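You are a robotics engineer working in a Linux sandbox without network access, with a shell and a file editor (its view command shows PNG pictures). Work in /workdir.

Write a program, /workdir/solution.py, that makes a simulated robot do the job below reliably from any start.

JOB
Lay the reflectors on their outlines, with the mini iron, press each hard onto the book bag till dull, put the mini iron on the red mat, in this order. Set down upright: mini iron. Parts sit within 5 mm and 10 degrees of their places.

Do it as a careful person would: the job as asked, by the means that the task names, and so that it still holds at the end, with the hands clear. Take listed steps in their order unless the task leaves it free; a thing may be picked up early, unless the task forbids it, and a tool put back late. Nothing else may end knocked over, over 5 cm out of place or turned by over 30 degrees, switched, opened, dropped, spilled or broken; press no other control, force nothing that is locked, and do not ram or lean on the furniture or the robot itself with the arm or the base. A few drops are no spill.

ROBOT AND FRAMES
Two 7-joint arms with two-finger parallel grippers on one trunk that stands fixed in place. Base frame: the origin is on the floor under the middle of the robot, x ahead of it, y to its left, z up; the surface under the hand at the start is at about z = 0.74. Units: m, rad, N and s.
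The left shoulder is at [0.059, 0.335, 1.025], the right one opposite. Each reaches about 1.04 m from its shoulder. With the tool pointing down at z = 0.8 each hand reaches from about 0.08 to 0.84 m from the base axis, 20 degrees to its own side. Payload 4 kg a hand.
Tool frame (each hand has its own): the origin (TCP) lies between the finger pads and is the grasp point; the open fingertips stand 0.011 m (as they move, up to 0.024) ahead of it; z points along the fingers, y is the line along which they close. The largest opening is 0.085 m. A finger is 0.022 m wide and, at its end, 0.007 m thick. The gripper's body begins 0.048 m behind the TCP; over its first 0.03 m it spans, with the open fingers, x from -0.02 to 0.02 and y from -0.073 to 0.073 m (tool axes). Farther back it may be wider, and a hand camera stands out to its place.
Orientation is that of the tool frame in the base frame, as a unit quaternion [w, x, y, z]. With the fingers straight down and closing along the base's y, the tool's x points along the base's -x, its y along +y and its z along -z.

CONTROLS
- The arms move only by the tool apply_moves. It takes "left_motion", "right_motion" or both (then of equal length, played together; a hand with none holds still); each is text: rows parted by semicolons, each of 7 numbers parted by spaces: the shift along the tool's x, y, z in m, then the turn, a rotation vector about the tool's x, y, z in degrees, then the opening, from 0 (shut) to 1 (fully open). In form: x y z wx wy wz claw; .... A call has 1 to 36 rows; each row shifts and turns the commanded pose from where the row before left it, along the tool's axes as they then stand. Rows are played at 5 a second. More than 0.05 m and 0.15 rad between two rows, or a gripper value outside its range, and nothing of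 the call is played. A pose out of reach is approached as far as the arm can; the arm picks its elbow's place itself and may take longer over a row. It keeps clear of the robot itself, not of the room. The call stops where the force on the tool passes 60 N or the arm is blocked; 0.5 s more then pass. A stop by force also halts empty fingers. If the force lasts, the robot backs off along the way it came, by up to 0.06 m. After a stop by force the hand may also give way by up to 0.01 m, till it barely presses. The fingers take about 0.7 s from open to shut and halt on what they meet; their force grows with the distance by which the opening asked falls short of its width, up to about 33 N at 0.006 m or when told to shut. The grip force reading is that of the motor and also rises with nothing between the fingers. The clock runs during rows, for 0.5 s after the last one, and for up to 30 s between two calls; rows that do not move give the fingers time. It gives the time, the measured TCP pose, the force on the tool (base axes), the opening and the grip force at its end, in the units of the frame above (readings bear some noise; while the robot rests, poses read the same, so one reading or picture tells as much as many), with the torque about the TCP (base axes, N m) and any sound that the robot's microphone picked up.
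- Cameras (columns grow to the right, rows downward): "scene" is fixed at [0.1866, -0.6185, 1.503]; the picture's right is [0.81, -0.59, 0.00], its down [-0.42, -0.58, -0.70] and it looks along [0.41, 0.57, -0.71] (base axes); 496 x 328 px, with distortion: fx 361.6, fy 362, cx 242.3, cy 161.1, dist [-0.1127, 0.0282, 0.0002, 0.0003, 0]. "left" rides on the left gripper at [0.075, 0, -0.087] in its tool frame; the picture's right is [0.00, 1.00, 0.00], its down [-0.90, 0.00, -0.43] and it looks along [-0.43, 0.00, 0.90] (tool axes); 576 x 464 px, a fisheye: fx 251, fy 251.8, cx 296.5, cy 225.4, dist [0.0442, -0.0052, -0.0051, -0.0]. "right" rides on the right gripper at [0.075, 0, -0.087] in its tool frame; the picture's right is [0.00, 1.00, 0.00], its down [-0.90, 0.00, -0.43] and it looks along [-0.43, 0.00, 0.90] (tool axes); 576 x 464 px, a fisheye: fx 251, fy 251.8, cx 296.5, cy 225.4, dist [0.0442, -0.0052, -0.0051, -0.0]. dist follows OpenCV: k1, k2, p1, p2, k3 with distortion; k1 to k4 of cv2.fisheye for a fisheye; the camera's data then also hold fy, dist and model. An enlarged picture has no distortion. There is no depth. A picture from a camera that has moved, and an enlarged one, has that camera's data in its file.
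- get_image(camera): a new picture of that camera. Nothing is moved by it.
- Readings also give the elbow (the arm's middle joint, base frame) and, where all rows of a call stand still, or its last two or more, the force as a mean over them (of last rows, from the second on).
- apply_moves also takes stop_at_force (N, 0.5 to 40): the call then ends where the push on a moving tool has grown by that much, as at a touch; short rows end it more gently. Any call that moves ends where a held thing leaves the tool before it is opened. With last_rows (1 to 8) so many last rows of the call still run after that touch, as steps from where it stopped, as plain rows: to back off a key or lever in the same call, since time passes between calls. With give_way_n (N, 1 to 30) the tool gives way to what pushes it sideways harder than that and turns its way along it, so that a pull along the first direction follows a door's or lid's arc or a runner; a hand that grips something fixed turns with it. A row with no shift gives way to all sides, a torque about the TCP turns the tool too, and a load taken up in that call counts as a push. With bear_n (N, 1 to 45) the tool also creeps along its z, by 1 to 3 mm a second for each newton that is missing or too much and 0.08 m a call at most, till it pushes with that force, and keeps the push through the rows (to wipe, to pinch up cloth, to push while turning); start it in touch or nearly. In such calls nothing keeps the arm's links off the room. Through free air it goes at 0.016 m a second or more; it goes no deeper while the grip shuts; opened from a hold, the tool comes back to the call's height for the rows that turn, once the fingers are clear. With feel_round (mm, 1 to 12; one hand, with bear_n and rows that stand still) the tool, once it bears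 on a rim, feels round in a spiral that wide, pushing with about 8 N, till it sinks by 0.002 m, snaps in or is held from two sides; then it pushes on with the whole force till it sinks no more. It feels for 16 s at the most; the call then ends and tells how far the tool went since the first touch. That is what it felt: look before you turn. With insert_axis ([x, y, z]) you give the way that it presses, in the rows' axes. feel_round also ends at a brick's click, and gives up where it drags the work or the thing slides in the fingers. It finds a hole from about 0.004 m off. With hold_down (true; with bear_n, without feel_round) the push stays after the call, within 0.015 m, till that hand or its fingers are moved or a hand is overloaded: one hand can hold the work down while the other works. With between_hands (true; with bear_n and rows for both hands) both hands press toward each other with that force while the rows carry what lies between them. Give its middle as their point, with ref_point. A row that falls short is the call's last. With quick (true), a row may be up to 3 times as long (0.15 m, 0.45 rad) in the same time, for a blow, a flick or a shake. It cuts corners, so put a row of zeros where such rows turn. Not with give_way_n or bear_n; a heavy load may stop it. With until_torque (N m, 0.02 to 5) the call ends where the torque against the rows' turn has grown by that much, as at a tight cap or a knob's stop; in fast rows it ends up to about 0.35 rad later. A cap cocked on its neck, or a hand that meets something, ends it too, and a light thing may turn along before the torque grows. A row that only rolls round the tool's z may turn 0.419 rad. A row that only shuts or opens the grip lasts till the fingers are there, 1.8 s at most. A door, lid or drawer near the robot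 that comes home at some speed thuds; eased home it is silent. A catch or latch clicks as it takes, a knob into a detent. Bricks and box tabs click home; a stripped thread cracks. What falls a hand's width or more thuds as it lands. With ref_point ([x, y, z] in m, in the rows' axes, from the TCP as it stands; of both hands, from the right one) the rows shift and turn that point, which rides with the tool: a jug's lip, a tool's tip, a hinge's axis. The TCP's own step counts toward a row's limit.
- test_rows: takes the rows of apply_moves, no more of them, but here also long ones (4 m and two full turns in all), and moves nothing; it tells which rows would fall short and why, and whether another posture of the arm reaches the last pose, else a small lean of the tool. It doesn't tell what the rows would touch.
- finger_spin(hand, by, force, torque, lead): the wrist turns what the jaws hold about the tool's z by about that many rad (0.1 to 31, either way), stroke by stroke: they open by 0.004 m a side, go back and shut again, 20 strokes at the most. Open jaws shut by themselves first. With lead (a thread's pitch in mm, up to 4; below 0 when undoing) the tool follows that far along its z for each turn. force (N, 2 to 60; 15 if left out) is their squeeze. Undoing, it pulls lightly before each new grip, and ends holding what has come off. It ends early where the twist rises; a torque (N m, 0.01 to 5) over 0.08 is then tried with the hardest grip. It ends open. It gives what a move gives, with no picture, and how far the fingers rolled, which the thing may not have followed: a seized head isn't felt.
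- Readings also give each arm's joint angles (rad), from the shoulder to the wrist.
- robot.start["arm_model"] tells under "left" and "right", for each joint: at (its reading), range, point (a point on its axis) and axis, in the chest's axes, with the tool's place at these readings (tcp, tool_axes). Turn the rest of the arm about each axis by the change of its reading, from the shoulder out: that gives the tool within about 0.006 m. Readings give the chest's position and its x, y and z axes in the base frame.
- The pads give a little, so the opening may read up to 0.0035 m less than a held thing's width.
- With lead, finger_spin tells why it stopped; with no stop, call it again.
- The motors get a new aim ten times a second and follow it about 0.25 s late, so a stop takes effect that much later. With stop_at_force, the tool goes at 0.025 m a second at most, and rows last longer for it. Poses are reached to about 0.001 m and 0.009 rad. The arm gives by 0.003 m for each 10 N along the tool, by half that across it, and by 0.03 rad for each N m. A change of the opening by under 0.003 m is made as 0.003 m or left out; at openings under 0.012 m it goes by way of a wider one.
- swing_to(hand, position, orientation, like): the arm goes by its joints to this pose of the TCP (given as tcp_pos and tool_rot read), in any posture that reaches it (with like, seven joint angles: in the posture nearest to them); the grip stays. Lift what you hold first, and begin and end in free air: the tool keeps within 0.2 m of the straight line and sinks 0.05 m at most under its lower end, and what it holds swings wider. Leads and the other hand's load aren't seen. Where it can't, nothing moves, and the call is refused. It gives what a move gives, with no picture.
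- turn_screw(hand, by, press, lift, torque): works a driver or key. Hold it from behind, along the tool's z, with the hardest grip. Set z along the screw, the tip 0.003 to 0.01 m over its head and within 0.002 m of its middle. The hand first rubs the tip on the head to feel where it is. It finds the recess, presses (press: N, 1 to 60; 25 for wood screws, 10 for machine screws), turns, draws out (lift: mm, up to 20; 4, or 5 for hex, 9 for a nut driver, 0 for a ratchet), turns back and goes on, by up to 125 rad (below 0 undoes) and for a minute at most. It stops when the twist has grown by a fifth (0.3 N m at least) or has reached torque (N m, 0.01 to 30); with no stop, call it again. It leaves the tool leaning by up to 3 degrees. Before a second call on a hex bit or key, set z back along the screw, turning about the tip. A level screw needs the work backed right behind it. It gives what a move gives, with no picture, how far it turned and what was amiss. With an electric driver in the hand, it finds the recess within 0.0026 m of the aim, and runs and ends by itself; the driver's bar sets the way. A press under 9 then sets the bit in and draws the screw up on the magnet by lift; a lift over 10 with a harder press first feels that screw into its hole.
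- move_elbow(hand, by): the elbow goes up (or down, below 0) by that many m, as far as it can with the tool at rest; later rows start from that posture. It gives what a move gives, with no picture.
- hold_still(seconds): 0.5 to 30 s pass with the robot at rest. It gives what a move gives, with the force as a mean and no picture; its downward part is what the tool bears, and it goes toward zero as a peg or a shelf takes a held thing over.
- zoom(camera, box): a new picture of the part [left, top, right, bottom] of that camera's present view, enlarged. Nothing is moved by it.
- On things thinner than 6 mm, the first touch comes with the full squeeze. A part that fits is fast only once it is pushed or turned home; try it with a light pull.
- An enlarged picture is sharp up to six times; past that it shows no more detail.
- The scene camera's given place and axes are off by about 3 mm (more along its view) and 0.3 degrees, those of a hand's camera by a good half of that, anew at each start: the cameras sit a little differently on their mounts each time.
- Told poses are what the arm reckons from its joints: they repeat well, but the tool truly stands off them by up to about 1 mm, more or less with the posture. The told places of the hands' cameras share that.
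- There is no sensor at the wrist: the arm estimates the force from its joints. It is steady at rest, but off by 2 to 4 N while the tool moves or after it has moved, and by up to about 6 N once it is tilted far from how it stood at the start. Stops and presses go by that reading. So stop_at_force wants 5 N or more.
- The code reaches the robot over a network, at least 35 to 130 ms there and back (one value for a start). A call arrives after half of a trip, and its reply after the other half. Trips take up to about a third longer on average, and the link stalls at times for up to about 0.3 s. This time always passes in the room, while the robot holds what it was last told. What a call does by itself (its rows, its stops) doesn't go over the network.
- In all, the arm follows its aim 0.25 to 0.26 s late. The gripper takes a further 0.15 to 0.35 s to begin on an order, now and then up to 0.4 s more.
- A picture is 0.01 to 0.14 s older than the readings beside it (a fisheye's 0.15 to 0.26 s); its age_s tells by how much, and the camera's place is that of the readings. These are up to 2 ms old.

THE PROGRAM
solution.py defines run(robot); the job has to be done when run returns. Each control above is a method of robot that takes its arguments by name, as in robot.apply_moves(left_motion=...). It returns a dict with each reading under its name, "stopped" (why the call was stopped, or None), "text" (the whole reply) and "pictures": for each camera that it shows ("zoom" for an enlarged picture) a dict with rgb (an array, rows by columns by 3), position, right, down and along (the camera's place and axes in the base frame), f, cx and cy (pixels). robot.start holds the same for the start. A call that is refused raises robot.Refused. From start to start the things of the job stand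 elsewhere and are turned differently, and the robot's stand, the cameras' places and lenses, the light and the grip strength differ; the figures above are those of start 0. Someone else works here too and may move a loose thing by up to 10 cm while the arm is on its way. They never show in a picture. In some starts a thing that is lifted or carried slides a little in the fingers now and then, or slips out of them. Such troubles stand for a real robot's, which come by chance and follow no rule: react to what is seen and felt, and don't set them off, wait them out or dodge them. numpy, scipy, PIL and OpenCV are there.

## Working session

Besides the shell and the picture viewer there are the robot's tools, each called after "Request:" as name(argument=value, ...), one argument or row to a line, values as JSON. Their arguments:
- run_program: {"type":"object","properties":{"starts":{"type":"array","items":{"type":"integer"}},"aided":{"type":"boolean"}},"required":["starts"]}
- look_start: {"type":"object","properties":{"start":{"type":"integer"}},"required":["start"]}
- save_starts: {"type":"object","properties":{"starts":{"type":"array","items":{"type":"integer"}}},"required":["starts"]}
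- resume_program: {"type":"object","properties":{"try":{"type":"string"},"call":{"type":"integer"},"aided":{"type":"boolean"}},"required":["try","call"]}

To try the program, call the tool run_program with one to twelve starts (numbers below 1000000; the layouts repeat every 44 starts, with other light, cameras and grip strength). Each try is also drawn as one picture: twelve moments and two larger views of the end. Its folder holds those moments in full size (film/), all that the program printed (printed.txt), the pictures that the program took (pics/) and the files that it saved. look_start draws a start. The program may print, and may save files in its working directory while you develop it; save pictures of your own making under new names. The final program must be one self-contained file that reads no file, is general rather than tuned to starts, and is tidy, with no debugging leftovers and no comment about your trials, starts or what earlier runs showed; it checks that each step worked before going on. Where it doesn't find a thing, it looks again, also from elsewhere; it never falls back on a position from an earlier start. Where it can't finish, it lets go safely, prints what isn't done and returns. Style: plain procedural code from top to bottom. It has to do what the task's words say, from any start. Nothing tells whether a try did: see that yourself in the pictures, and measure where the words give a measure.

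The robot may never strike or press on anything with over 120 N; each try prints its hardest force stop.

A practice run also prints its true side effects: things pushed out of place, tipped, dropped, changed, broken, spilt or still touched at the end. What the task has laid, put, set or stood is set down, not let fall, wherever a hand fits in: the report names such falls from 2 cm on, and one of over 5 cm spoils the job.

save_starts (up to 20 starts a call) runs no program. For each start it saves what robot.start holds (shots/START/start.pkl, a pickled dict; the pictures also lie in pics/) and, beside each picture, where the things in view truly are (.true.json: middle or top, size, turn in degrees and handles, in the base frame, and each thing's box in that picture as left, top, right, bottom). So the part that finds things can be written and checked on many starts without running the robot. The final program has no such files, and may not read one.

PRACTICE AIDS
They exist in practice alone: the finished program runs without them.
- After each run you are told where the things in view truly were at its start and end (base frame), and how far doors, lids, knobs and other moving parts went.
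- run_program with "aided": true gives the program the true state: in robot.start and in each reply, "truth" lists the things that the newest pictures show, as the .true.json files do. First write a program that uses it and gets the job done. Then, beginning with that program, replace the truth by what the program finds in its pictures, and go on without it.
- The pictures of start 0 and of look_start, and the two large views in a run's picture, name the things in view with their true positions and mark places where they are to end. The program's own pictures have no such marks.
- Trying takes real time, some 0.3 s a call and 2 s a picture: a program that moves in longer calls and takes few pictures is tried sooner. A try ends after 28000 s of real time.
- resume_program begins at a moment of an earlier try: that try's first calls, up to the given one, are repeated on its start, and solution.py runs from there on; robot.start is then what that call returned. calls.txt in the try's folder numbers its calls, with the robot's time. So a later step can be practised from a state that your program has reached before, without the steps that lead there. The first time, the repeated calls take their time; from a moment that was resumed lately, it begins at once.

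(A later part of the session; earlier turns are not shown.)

View /workdir/dev/t.png

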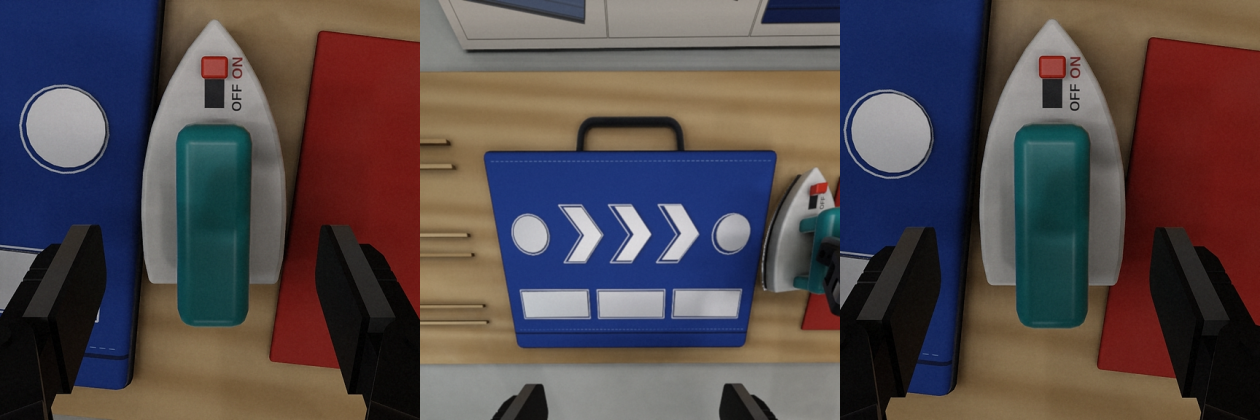

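Request:
run_program(
  starts=[412,413,414,415,416,417,418,419,420,421],
)

```text
start 412: the program ran to its end; ended at 500 s after 250 calls; force stops 0; side effects: none; picture: runs/041_start412/film.png
truly, at the start (base frame, m): book bag middle [0.654, -0.08, 0.756], turned -90.0 degrees; reflective chevron middle [0.657, 0.283, 0.757], turned -90.0 degrees; reflective chevron middle [0.657, 0.215, 0.757], turned -90.0 degrees; reflective chevron middle [0.657, 0.147, 0.757], turned -90.0 degrees; reflective dot middle [0.572, 0.26, 0.757], turned -90.0 degrees; reflective dot middle [0.572, 0.17, 0.757], turned -90.0 degrees; reflective bar middle [0.747, 0.283, 0.757], turned -90.0 degrees; reflective bar middle [0.747, 0.215, 0.757], turned -90.0 degrees; reflective bar middle [0.747, 0.147, 0.757], turned -90.0 degrees; mini iron middle [0.641, -0.37, 0.792], turned 0.0 degrees; red mat top [0.637, -0.37, 0.754], turned 0.0 degrees; mini iron slider middle [0.681, -0.37, 0.792], slid to 0.011 (shut 0.0, open 0.011); red mat middle [0.637, -0.37, 0.751], turned 0.0 degrees; reflector board middle [0.657, -0.08, 0.748], turned -90.0 degrees
truly, at the end (base frame, m): book bag middle [0.656, -0.078, 0.756], turned -90.0 degrees; reflective chevron middle [0.669, -0.023, 0.766], turned -89.0 degrees; reflective chevron middle [0.669, -0.078, 0.766], turned -89.0 degrees; reflective chevron middle [0.668, -0.134, 0.766], turned -90.0 degrees; reflective dot middle [0.668, 0.036, 0.766], turned -30.0 degrees; reflective dot middle [0.668, -0.193, 0.766], turned -150.0 degrees; reflective bar middle [0.589, 0.017, 0.766], turned 0.0 degrees; reflective bar middle [0.588, -0.079, 0.766], turned 0.0 degrees; reflective bar middle [0.589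, -0.174, 0.766], turned 180.0 degrees; mini iron middle [0.638, -0.369, 0.792], turned 0.0 degrees; red mat top [0.638, -0.37, 0.754], turned 0.0 degrees; red mat middle [0.638, -0.37, 0.751], turned 0.0 degrees; mini iron slider middle [0.678, -0.369, 0.792], slid to 0.011 (shut 0.0, open 0.011)
truly, parts that move: mini iron slider slides from 0 (shut) to 11 (open) mm: 11 at the start, 11 to 11 on the way, 11 at the end
All reflectors are pressed on, and the iron is on its mat.

start 413: the program ran to its end; ended at 510 s after 250 calls; force stops 0; side effects: none; picture: runs/041_start413/film.png
truly, at the start (base frame, m): book bag middle [0.654, 0.07, 0.756], turned -90.0 degrees; reflective chevron middle [0.657, 0.433, 0.757], turned -90.0 degrees; reflective chevron middle [0.657, 0.365, 0.757], turned -90.0 degrees; reflective chevron middle [0.657, 0.297, 0.757], turned -90.0 degrees; reflective dot middle [0.572, 0.41, 0.757], turned -90.0 degrees; reflective dot middle [0.572, 0.32, 0.757], turned -90.0 degrees; reflective bar middle [0.747, 0.433, 0.757], turned -90.0 degrees; reflective bar middle [0.747, 0.365, 0.757], turned -90.0 degrees; reflective bar middle [0.747, 0.297, 0.757], turned -90.0 degrees; mini iron middle [0.641, -0.22, 0.792], turned 0.0 degrees; red mat top [0.637, -0.22, 0.754], turned 0.0 degrees; mini iron slider middle [0.681, -0.22, 0.792], slid to 0.011 (shut 0.0, open 0.011); red mat middle [0.637, -0.22, 0.751], turned 0.0 degrees; reflector board middle [0.657, 0.07, 0.748], turned -90.0 degrees
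truly, at the end (base frame, m): book bag middle [0.656, 0.072, 0.756], turned -90.0 degrees; reflective chevron middle [0.669, 0.126, 0.766], turned -89.0 degrees; reflective chevron middle [0.67, 0.071, 0.766], turned -89.0 degrees; reflective chevron middle [0.67, 0.015, 0.766], turned -90.0 degrees; reflective dot middle [0.67, 0.187, 0.766], turned -29.0 degrees; reflective dot middle [0.668, -0.043, 0.766], turned -30.0 degrees; reflective bar middle [0.589, 0.167, 0.766], turned 0.0 degrees; reflective bar middle [0.589, 0.071, 0.766], turned 0.0 degrees; reflective bar middle [0.59, -0.023, 0.766], turned 0.0 degrees; mini iron middle [0.638, -0.22, 0.792], turned 0.0 degrees; red mat top [0.637, -0.22, 0.754], turned 0.0 degrees; red mat middle [0.637, -0.22, 0.751], turned 0.0 degrees; mini iron slider middle [0.679, -0.22, 0.792], slid to 0.011 (shut 0.0, open 0.011)
truly, parts that move: mini iron slider slides from 0 (shut) to 11 (open) mm: 11 at the start, 11 to 11 on the way, 11 at the end
All reflectors are pressed on, and the iron is on its mat.

start 414: the program ran to its end; ended at 514 s after 253 calls; force stops 0; side effects: none; picture: runs/041_start414/film.png
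truly, at the start (base frame, m): book bag middle [0.604, -0.08, 0.756], turned -90.0 degrees; reflective chevron middle [0.607, 0.283, 0.757], turned -90.0 degrees; reflective chevron middle [0.607, 0.215, 0.757], turned -90.0 degrees; reflective chevron middle [0.607, 0.147, 0.757], turned -90.0 degrees; reflective dot middle [0.522, 0.26, 0.757], turned -90.0 degrees; reflective dot middle [0.522, 0.17, 0.757], turned -90.0 degrees; reflective bar middle [0.697, 0.283, 0.757], turned -90.0 degrees; reflective bar middle [0.697, 0.215, 0.757], turned -90.0 degrees; reflective bar middle [0.697, 0.147, 0.757], turned -90.0 degrees; mini iron middle [0.591, -0.37, 0.792], turned 0.0 degrees; red mat top [0.587, -0.37, 0.754], turned 0.0 degrees; mini iron slider middle [0.631, -0.37, 0.792], slid to 0.011 (shut 0.0, open 0.011); reflector board middle [0.607, -0.08, 0.748], turned -90.0 degrees; red mat middle [0.587, -0.37, 0.751], turned 0.0 degrees; reflector leaflet middle [0.874, -0.08, 0.873], turned -90.0 degrees
truly, at the end (base frame, m): book bag middle [0.606, -0.078, 0.756], turned -90.0 degrees; reflective chevron middle [0.619, -0.024, 0.766], turned -90.0 degrees; reflective chevron middle [0.62, -0.079, 0.766], turned -90.0 degrees; reflective chevron middle [0.621, -0.133, 0.766], turned -89.0 degrees; reflective dot middle [0.619, 0.037, 0.766], turned -30.0 degrees; reflective dot middle [0.62, -0.193, 0.766], turned -150.0 degrees; reflective bar middle [0.54, 0.016, 0.766], turned 0.0 degrees; reflective bar middle [0.54, -0.078, 0.766], turned 0.0 degrees; reflective bar middle [0.54, -0.173, 0.766], turned 180.0 degrees; mini iron middle [0.588, -0.37, 0.792], turned 0.0 degrees; red mat top [0.588, -0.37, 0.754], turned 0.0 degrees; mini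 iron slider middle [0.628, -0.37, 0.792], slid to 0.011 (shut 0.0, open 0.011); red mat middle [0.588, -0.37, 0.751], turned 0.0 degrees; reflector board middle [0.607, -0.08, 0.748], turned -90.0 degrees
truly, parts that move: mini iron slider slides from 0 (shut) to 11 (open) mm: 11 at the start, 11 to 11 on the way, 11 at the end
All reflectors are pressed on, and the iron is on its mat.

start 415: the program ran to its end; ended at 501 s after 255 calls; force stops 0; side effects: none; picture: runs/041_start415/film.png
truly, at the start (base frame, m): book bag middle [0.654, 0.02, 0.756], turned -90.0 degrees; reflective chevron middle [0.657, 0.383, 0.757], turned -90.0 degrees; reflective chevron middle [0.657, 0.315, 0.757], turned -90.0 degrees; reflective chevron middle [0.657, 0.247, 0.757], turned -90.0 degrees; reflective dot middle [0.572, 0.36, 0.757], turned -90.0 degrees; reflective dot middle [0.572, 0.27, 0.757], turned -90.0 degrees; reflective bar middle [0.747, 0.383, 0.757], turned -90.0 degrees; reflective bar middle [0.747, 0.315, 0.757], turned -90.0 degrees; reflective bar middle [0.747, 0.247, 0.757], turned -90.0 degrees; mini iron middle [0.641, -0.27, 0.792], turned 0.0 degrees; red mat top [0.637, -0.27, 0.754], turned 0.0 degrees; mini iron slider middle [0.681, -0.27, 0.792], slid to 0.011 (shut 0.0, open 0.011); red mat middle [0.637, -0.27, 0.751], turned 0.0 degrees; reflector board middle [0.657, 0.02, 0.748], turned -90.0 degrees
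truly, at the end (base frame, m): book bag middle [0.656, 0.022, 0.756], turned -90.0 degrees; reflective chevron middle [0.67, 0.076, 0.766], turned -89.0 degrees; reflective chevron middle [0.669, 0.02, 0.766], turned -90.0 degrees; reflective chevron middle [0.67, -0.034, 0.766], turned -90.0 degrees; reflective dot middle [0.669, 0.136, 0.766], turned -30.0 degrees; reflective dot middle [0.669, -0.094, 0.766], turned -60.0 degrees; reflective bar middle [0.589, 0.117, 0.766], turned 0.0 degrees; reflective bar middle [0.59, 0.022, 0.766], turned 0.0 degrees; reflective bar middle [0.589, -0.073, 0.766], turned 0.0 degrees; mini iron middle [0.639, -0.27, 0.792], turned 0.0 degrees; red mat top [0.637, -0.27, 0.754], turned 0.0 degrees; red mat middle [0.637, -0.27, 0.751], turned 0.0 degrees; mini iron slider middle [0.679, -0.27, 0.792], slid to 0.011 (shut 0.0, open 0.011)
truly, parts that move: mini iron slider slides from 0 (shut) to 11 (open) mm: 11 at the start, 11 to 11 on the way, 11 at the end
All reflectors are pressed on, and the iron is on its mat.

start 416: the program ran to its end; ended at 510 s after 256 calls; force stops 0; side effects: none; picture: runs/041_start416/film.png
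truly, at the start (base frame, m): book bag middle [0.654, -0.13, 0.756], turned -90.0 degrees; reflective chevron middle [0.657, 0.233, 0.757], turned -90.0 degrees; reflective chevron middle [0.657, 0.165, 0.757], turned -90.0 degrees; reflective chevron middle [0.657, 0.097, 0.757], turned -90.0 degrees; reflective dot middle [0.572, 0.21, 0.757], turned -90.0 degrees; reflective dot middle [0.572, 0.12, 0.757], turned -90.0 degrees; reflective bar middle [0.747, 0.233, 0.757], turned -90.0 degrees; reflective bar middle [0.747, 0.165, 0.757], turned -90.0 degrees; reflective bar middle [0.747, 0.097, 0.757], turned -90.0 degrees; mini iron middle [0.641, -0.42, 0.792], turned 0.0 degrees; red mat top [0.637, -0.42, 0.754], turned 0.0 degrees; mini iron slider middle [0.681, -0.42, 0.792], slid to 0.011 (shut 0.0, open 0.011); reflector board middle [0.657, -0.13, 0.748], turned -90.0 degrees; red mat middle [0.637, -0.42, 0.751], turned 0.0 degrees
truly, at the end (base frame, m): book bag middle [0.656, -0.128, 0.756], turned -90.0 degrees; reflective chevron middle [0.67, -0.074, 0.766], turned -91.0 degrees; reflective chevron middle [0.669, -0.128, 0.766], turned -90.0 degrees; reflective chevron middle [0.668, -0.185, 0.766], turned -91.0 degrees; reflective dot middle [0.669, -0.013, 0.766], turned -30.0 degrees; reflective dot middle [0.669, -0.244, 0.766], turned -149.0 degrees; reflective bar middle [0.589, -0.034, 0.766], turned 0.0 degrees; reflective bar middle [0.59, -0.128, 0.766], turned -180.0 degrees; reflective bar middle [0.589, -0.224, 0.766], turned 179.0 degrees; mini iron middle [0.638, -0.418, 0.792], turned 0.0 degrees; red mat top [0.638, -0.42, 0.754], turned 0.0 degrees; red mat middle [0.638, -0.42, 0.751], turned 0.0 degrees; mini iron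 slider middle [0.678, -0.418, 0.792], slid to 0.011 (shut 0.0, open 0.011); reflector board middle [0.657, -0.13, 0.748], turned -90.0 degrees
truly, parts that move: mini iron slider slides from 0 (shut) to 11 (open) mm: 11 at the start, 11 to 11 on the way, 11 at the end
All reflectors are pressed on, and the iron is on its mat.

start 417: the program ran to its end; ended at 483 s after 250 calls; force stops 0; side effects: none; picture: runs/041_start417/film.png
truly, at the start (base frame, m): book bag middle [0.604, 0.02, 0.756], turned -90.0 degrees; reflective chevron middle [0.607, 0.383, 0.757], turned -90.0 degrees; reflective chevron middle [0.607, 0.315, 0.757], turned -90.0 degrees; reflective chevron middle [0.607, 0.247, 0.757], turned -90.0 degrees; reflective dot middle [0.522, 0.36, 0.757], turned -90.0 degrees; reflective dot middle [0.522, 0.27, 0.757], turned -90.0 degrees; reflective bar middle [0.697, 0.383, 0.757], turned -90.0 degrees; reflective bar middle [0.697, 0.315, 0.757], turned -90.0 degrees; reflective bar middle [0.697, 0.247, 0.757], turned -90.0 degrees; mini iron middle [0.591, -0.27, 0.792], turned 0.0 degrees; red mat top [0.587, -0.27, 0.754], turned 0.0 degrees; mini iron slider middle [0.631, -0.27, 0.792], slid to 0.011 (shut 0.0, open 0.011); red mat middle [0.587, -0.27, 0.751], turned 0.0 degrees; reflector board middle [0.607, 0.02, 0.748], turned -90.0 degrees
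truly, at the end (base frame, m): book bag middle [0.606, 0.022, 0.756], turned -90.0 degrees; reflective chevron middle [0.619, 0.077, 0.766], turned -89.0 degrees; reflective chevron middle [0.619, 0.022, 0.766], turned -89.0 degrees; reflective chevron middle [0.62, -0.033, 0.766], turned -90.0 degrees; reflective dot middle [0.618, 0.137, 0.766], turned -30.0 degrees; reflective dot middle [0.619, -0.094, 0.766], turned -60.0 degrees; reflective bar middle [0.539, 0.116, 0.766], turned 2.0 degrees; reflective bar middle [0.54, 0.021, 0.766], turned 0.0 degrees; reflective bar middle [0.539, -0.074, 0.766], turned 0.0 degrees; mini iron middle [0.588, -0.27, 0.792], turned 0.0 degrees; red mat top [0.587, -0.27, 0.754], turned 0.0 degrees; mini iron slider middle [0.629, -0.27, 0.792], slid to 0.011 (shut 0.0, open 0.011); red mat middle [0.587, -0.27, 0.751], turned 0.0 degrees
truly, parts that move: mini iron slider slides from 0 (shut) to 11 (open) mm: 11 at the start, 11 to 11 on the way, 11 at the end
All reflectors are pressed on, and the iron is on its mat.

start 418: the program ran to its end; ended at 531 s after 267 calls; force stops 0; side effects: none; picture: runs/041_start418/film.png
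truly, at the start (base frame, m): book bag middle [0.654, -0.03, 0.756], turned -90.0 degrees; reflective chevron middle [0.657, 0.333, 0.757], turned -90.0 degrees; reflective chevron middle [0.657, 0.265, 0.757], turned -90.0 degrees; reflective chevron middle [0.657, 0.197, 0.757], turned -90.0 degrees; reflective dot middle [0.572, 0.31, 0.757], turned -90.0 degrees; reflective dot middle [0.572, 0.22, 0.757], turned -90.0 degrees; reflective bar middle [0.747, 0.333, 0.757], turned -90.0 degrees; reflective bar middle [0.747, 0.265, 0.757], turned -90.0 degrees; reflective bar middle [0.747, 0.197, 0.757], turned -90.0 degrees; mini iron middle [0.641, -0.32, 0.792], turned 0.0 degrees; red mat top [0.637, -0.32, 0.754], turned 0.0 degrees; mini iron slider middle [0.681, -0.32, 0.792], slid to 0.011 (shut 0.0, open 0.011); red mat middle [0.637, -0.32, 0.751], turned 0.0 degrees; reflector board middle [0.657, -0.03, 0.748], turned -90.0 degrees
truly, at the end (base frame, m): book bag middle [0.656, -0.028, 0.756], turned -90.0 degrees; reflective chevron middle [0.67, 0.026, 0.766], turned -90.0 degrees; reflective chevron middle [0.669, -0.029, 0.766], turned -89.0 degrees; reflective chevron middle [0.669, -0.083, 0.766], turned -90.0 degrees; reflective dot middle [0.669, 0.086, 0.766], turned -29.0 degrees; reflective dot middle [0.669, -0.144, 0.766], turned -60.0 degrees; reflective bar middle [0.589, 0.066, 0.766], turned 1.0 degrees; reflective bar middle [0.59, -0.028, 0.766], turned 0.0 degrees; reflective bar middle [0.59, -0.122, 0.766], turned 179.0 degrees; mini iron middle [0.638, -0.32, 0.792], turned 0.0 degrees; red mat top [0.638, -0.32, 0.754], turned 0.0 degrees; red mat middle [0.638, -0.32, 0.751], turned 0.0 degrees; mini iron slider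 middle [0.679, -0.32, 0.792], slid to 0.011 (shut 0.0, open 0.011)
truly, parts that move: mini iron slider slides from 0 (shut) to 11 (open) mm: 11 at the start, 11 to 11 on the way, 11 at the end
All reflectors are pressed on, and the iron is on its mat.

start 419: the program ran to its end; ended at 489 s after 251 calls; force stops 0; side effects: none; picture: runs/041_start419/film.png
truly, at the start (base frame, m): book bag middle [0.604, -0.03, 0.756], turned -90.0 degrees; reflective chevron middle [0.607, 0.333, 0.757], turned -90.0 degrees; reflective chevron middle [0.607, 0.265, 0.757], turned -90.0 degrees; reflective chevron middle [0.607, 0.197, 0.757], turned -90.0 degrees; reflective dot middle [0.522, 0.31, 0.757], turned -90.0 degrees; reflective dot middle [0.522, 0.22, 0.757], turned -90.0 degrees; reflective bar middle [0.697, 0.333, 0.757], turned -90.0 degrees; reflective bar middle [0.697, 0.265, 0.757], turned -90.0 degrees; reflective bar middle [0.697, 0.197, 0.757], turned -90.0 degrees; mini iron middle [0.591, -0.32, 0.792], turned 0.0 degrees; red mat top [0.587, -0.32, 0.754], turned 0.0 degrees; mini iron slider middle [0.631, -0.32, 0.792], slid to 0.011 (shut 0.0, open 0.011); red mat middle [0.587, -0.32, 0.751], turned 0.0 degrees; reflector board middle [0.607, -0.03, 0.748], turned -90.0 degrees
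truly, at the end (base frame, m): book bag middle [0.606, -0.028, 0.756], turned -90.0 degrees; reflective chevron middle [0.621, 0.028, 0.766], turned -89.0 degrees; reflective chevron middle [0.619, -0.028, 0.766], turned -90.0 degrees; reflective chevron middle [0.619, -0.083, 0.766], turned -90.0 degrees; reflective dot middle [0.619, 0.087, 0.766], turned -30.0 degrees; reflective dot middle [0.619, -0.144, 0.766], turned -60.0 degrees; reflective bar middle [0.539, 0.067, 0.766], turned 0.0 degrees; reflective bar middle [0.539, -0.028, 0.766], turned 0.0 degrees; reflective bar middle [0.538, -0.122, 0.766], turned 179.0 degrees; mini iron middle [0.589, -0.319, 0.792], turned 0.0 degrees; red mat top [0.588, -0.32, 0.754], turned 0.0 degrees; mini iron slider middle [0.63, -0.319, 0.792], slid to 0.011 (shut 0.0, open 0.011); red mat middle [0.588, -0.32, 0.751], turned 0.0 degrees
truly, parts that move: mini iron slider slides from 0 (shut) to 11 (open) mm: 11 at the start, 11 to 11 on the way, 11 at the end
All reflectors are pressed on, and the iron is on its mat.

start 420: the program ran to its end; ended at 492 s after 253 calls; force stops 0; side effects: none; picture: runs/041_start420/film.png
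truly, at the start (base frame, m): book bag middle [0.604, -0.08, 0.756], turned -90.0 degrees; reflective chevron middle [0.607, 0.283, 0.757], turned -90.0 degrees; reflective chevron middle [0.607, 0.215, 0.757], turned -90.0 degrees; reflective chevron middle [0.607, 0.147, 0.757], turned -90.0 degrees; reflective dot middle [0.522, 0.26, 0.757], turned -90.0 degrees; reflective dot middle [0.522, 0.17, 0.757], turned -90.0 degrees; reflective bar middle [0.697, 0.283, 0.757], turned -90.0 degrees; reflective bar middle [0.697, 0.215, 0.757], turned -90.0 degrees; reflective bar middle [0.697, 0.147, 0.757], turned -90.0 degrees; mini iron middle [0.591, -0.37, 0.792], turned 0.0 degrees; red mat top [0.587, -0.37, 0.754], turned 0.0 degrees; mini iron slider middle [0.631, -0.37, 0.792], slid to 0.011 (shut 0.0, open 0.011); red mat middle [0.587, -0.37, 0.751], turned 0.0 degrees; reflector board middle [0.607, -0.08, 0.748], turned -90.0 degrees
truly, at the end (base frame, m): book bag middle [0.607, -0.078, 0.756], turned -90.0 degrees; reflective chevron middle [0.621, -0.023, 0.766], turned -89.0 degrees; reflective chevron middle [0.621, -0.078, 0.766], turned -90.0 degrees; reflective chevron middle [0.62, -0.133, 0.766], turned -90.0 degrees; reflective dot middle [0.62, 0.037, 0.766], turned -30.0 degrees; reflective dot middle [0.619, -0.194, 0.766], turned -151.0 degrees; reflective bar middle [0.539, 0.017, 0.766], turned 0.0 degrees; reflective bar middle [0.54, -0.078, 0.766], turned 0.0 degrees; reflective bar middle [0.54, -0.173, 0.766], turned 180.0 degrees; mini iron middle [0.588, -0.37, 0.792], turned 0.0 degrees; red mat top [0.588, -0.37, 0.754], turned 0.0 degrees; mini iron slider middle [0.628, -0.37, 0.792], slid to 0.011 (shut 0.0, open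 0.011); red mat middle [0.588, -0.37, 0.751], turned 0.0 degrees; reflector board middle [0.607, -0.08, 0.748], turned -90.0 degrees
truly, parts that move: mini iron slider slides from 0 (shut) to 11 (open) mm: 11 at the start, 11 to 11 on the way, 11 at the end
All reflectors are pressed on, and the iron is on its mat.

start 421: the program ran to its end; ended at 494 s after 247 calls; force stops 0; side effects: none; picture: runs/041_start421/film.png
truly, at the start (base frame, m): book bag middle [0.654, 0.02, 0.756], turned -90.0 degrees; reflective chevron middle [0.657, 0.383, 0.757], turned -90.0 degrees; reflective chevron middle [0.657, 0.315, 0.757], turned -90.0 degrees; reflective chevron middle [0.657, 0.247, 0.757], turned -90.0 degrees; reflective dot middle [0.572, 0.36, 0.757], turned -90.0 degrees; reflective dot middle [0.572, 0.27, 0.757], turned -90.0 degrees; reflective bar middle [0.747, 0.383, 0.757], turned -90.0 degrees; reflective bar middle [0.747, 0.315, 0.757], turned -90.0 degrees; reflective bar middle [0.747, 0.247, 0.757], turned -90.0 degrees; mini iron middle [0.641, -0.27, 0.792], turned 0.0 degrees; red mat top [0.637, -0.27, 0.754], turned 0.0 degrees; mini iron slider middle [0.681, -0.27, 0.792], slid to 0.011 (shut 0.0, open 0.011); reflector board middle [0.657, 0.02, 0.748], turned -90.0 degrees; red mat middle [0.637, -0.27, 0.751], turned 0.0 degrees
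truly, at the end (base frame, m): book bag middle [0.656, 0.022, 0.756], turned -90.0 degrees; reflective chevron middle [0.669, 0.077, 0.766], turned -89.0 degrees; reflective chevron middle [0.669, 0.023, 0.766], turned -90.0 degrees; reflective chevron middle [0.669, -0.033, 0.766], turned -90.0 degrees; reflective dot middle [0.668, 0.137, 0.766], turned -30.0 degrees; reflective dot middle [0.669, -0.094, 0.766], turned -60.0 degrees; reflective bar middle [0.589, 0.117, 0.766], turned 1.0 degrees; reflective bar middle [0.589, 0.021, 0.766], turned 0.0 degrees; reflective bar middle [0.588, -0.074, 0.766], turned 2.0 degrees; mini iron middle [0.639, -0.269, 0.792], turned 0.0 degrees; red mat top [0.637, -0.269, 0.754], turned 0.0 degrees; red mat middle [0.637, -0.269, 0.751], turned 0.0 degrees; mini iron slider middle [0.679, -0.269, 0.792], slid to 0.011 (shut 0.0, open 0.011)
truly, parts that move: mini iron slider slides from 0 (shut) to 11 (open) mm: 11 at the start, 11 to 11 on the way, 11 at the end
All reflectors are pressed on, and the iron is on its mat.
```

```bash
cd /workdir/runs; cmp ../solution.py ../dev/solution_039.py && cmp ../solution.py 041_start412/solution.py && echo "clean and identical to the tested file"; python - <<'E'
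import glob,cv2,numpy as np
T=[]
for s in range(412,422):
    ims=[cv2.imread(f) for f in sorted(glob.glob(f'041_start{s}/pics/*_zoom.png'))[-7:]]
    im=max(ims,key=lambda im:((im[...,0]>1.5*im[...,2])&(im[...,0]>1.25*im[...,1])).mean())
    im=cv2.resize(im,(260,260),interpolation=cv2.INTER_AREA)[50:215]
    cv2.putText(im,str(s),(4,16),0,0.5,(0,255,255),2); T.append(im)
rows=[np.hstack(T[:5]),np.hstack(T[5:])]
for name in ('041_start418','039_start408'):
    T=[cv2.resize(cv2.imread(f),(100,100),interpolation=cv2.INTER_AREA) for f in sorted(glob.glob(name+'/pics/*_zoom.png'))]
    while len(T)%13: T.append(T[0]*0)
    rows+=[np.hstack(T[i:i+13]) for i in range(0,len(T),13)]+[np.full((8,1300,3),255,np.uint8)]
cv2.imwrite('/workdir/dev/t.png',np.vstack(rows))
E
```

```text
clean and identical to the tested file
```

View /workdir/dev/t.png

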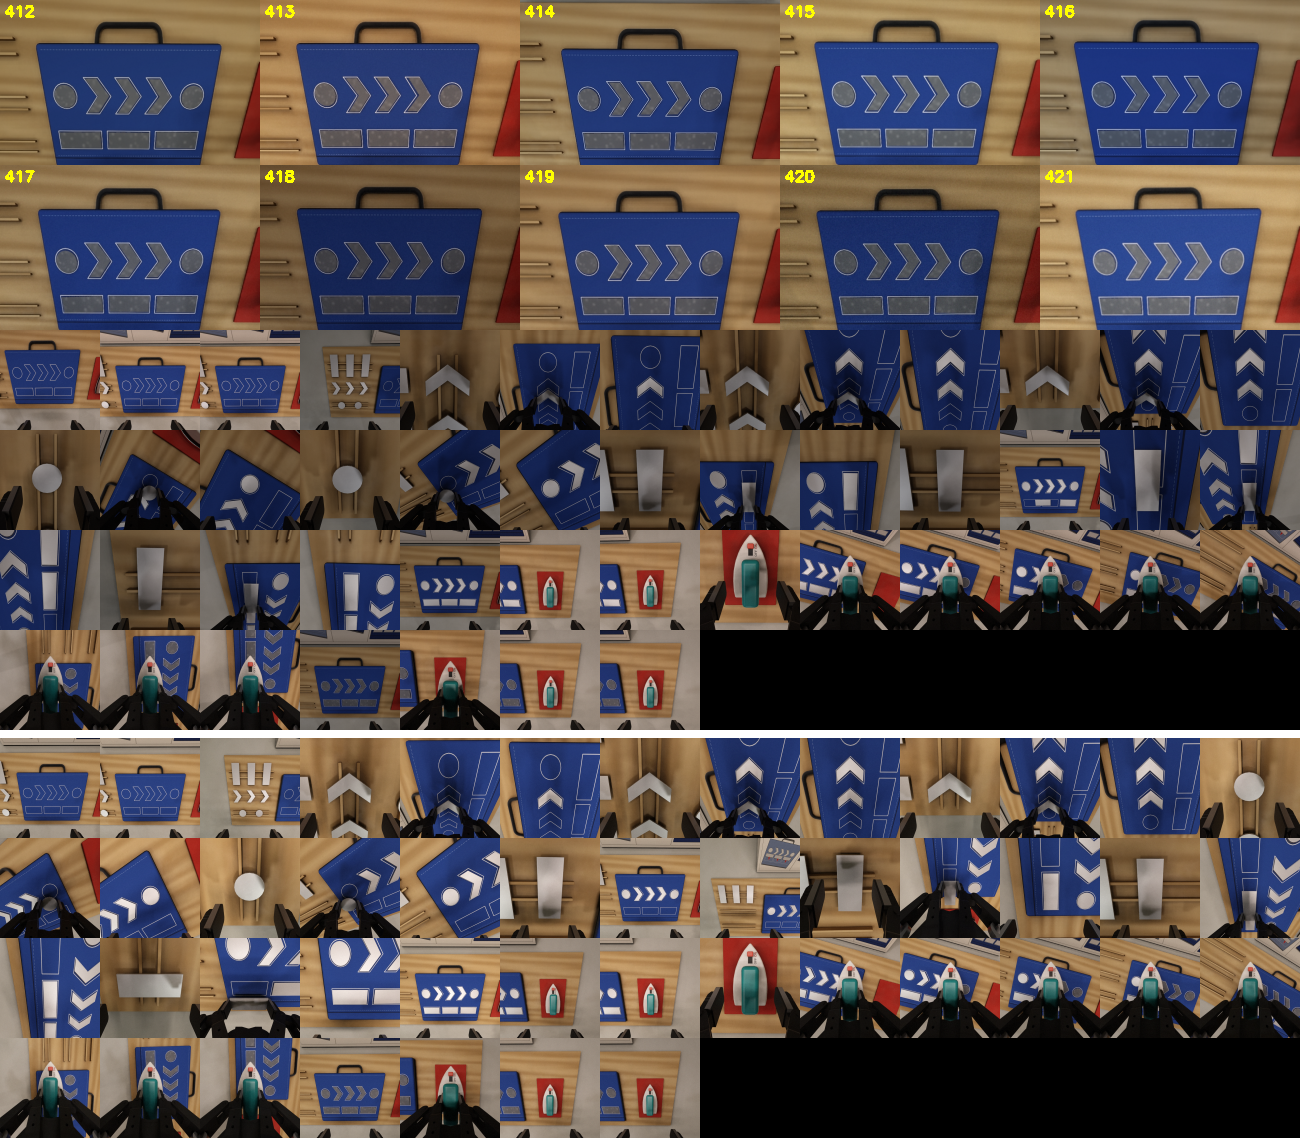

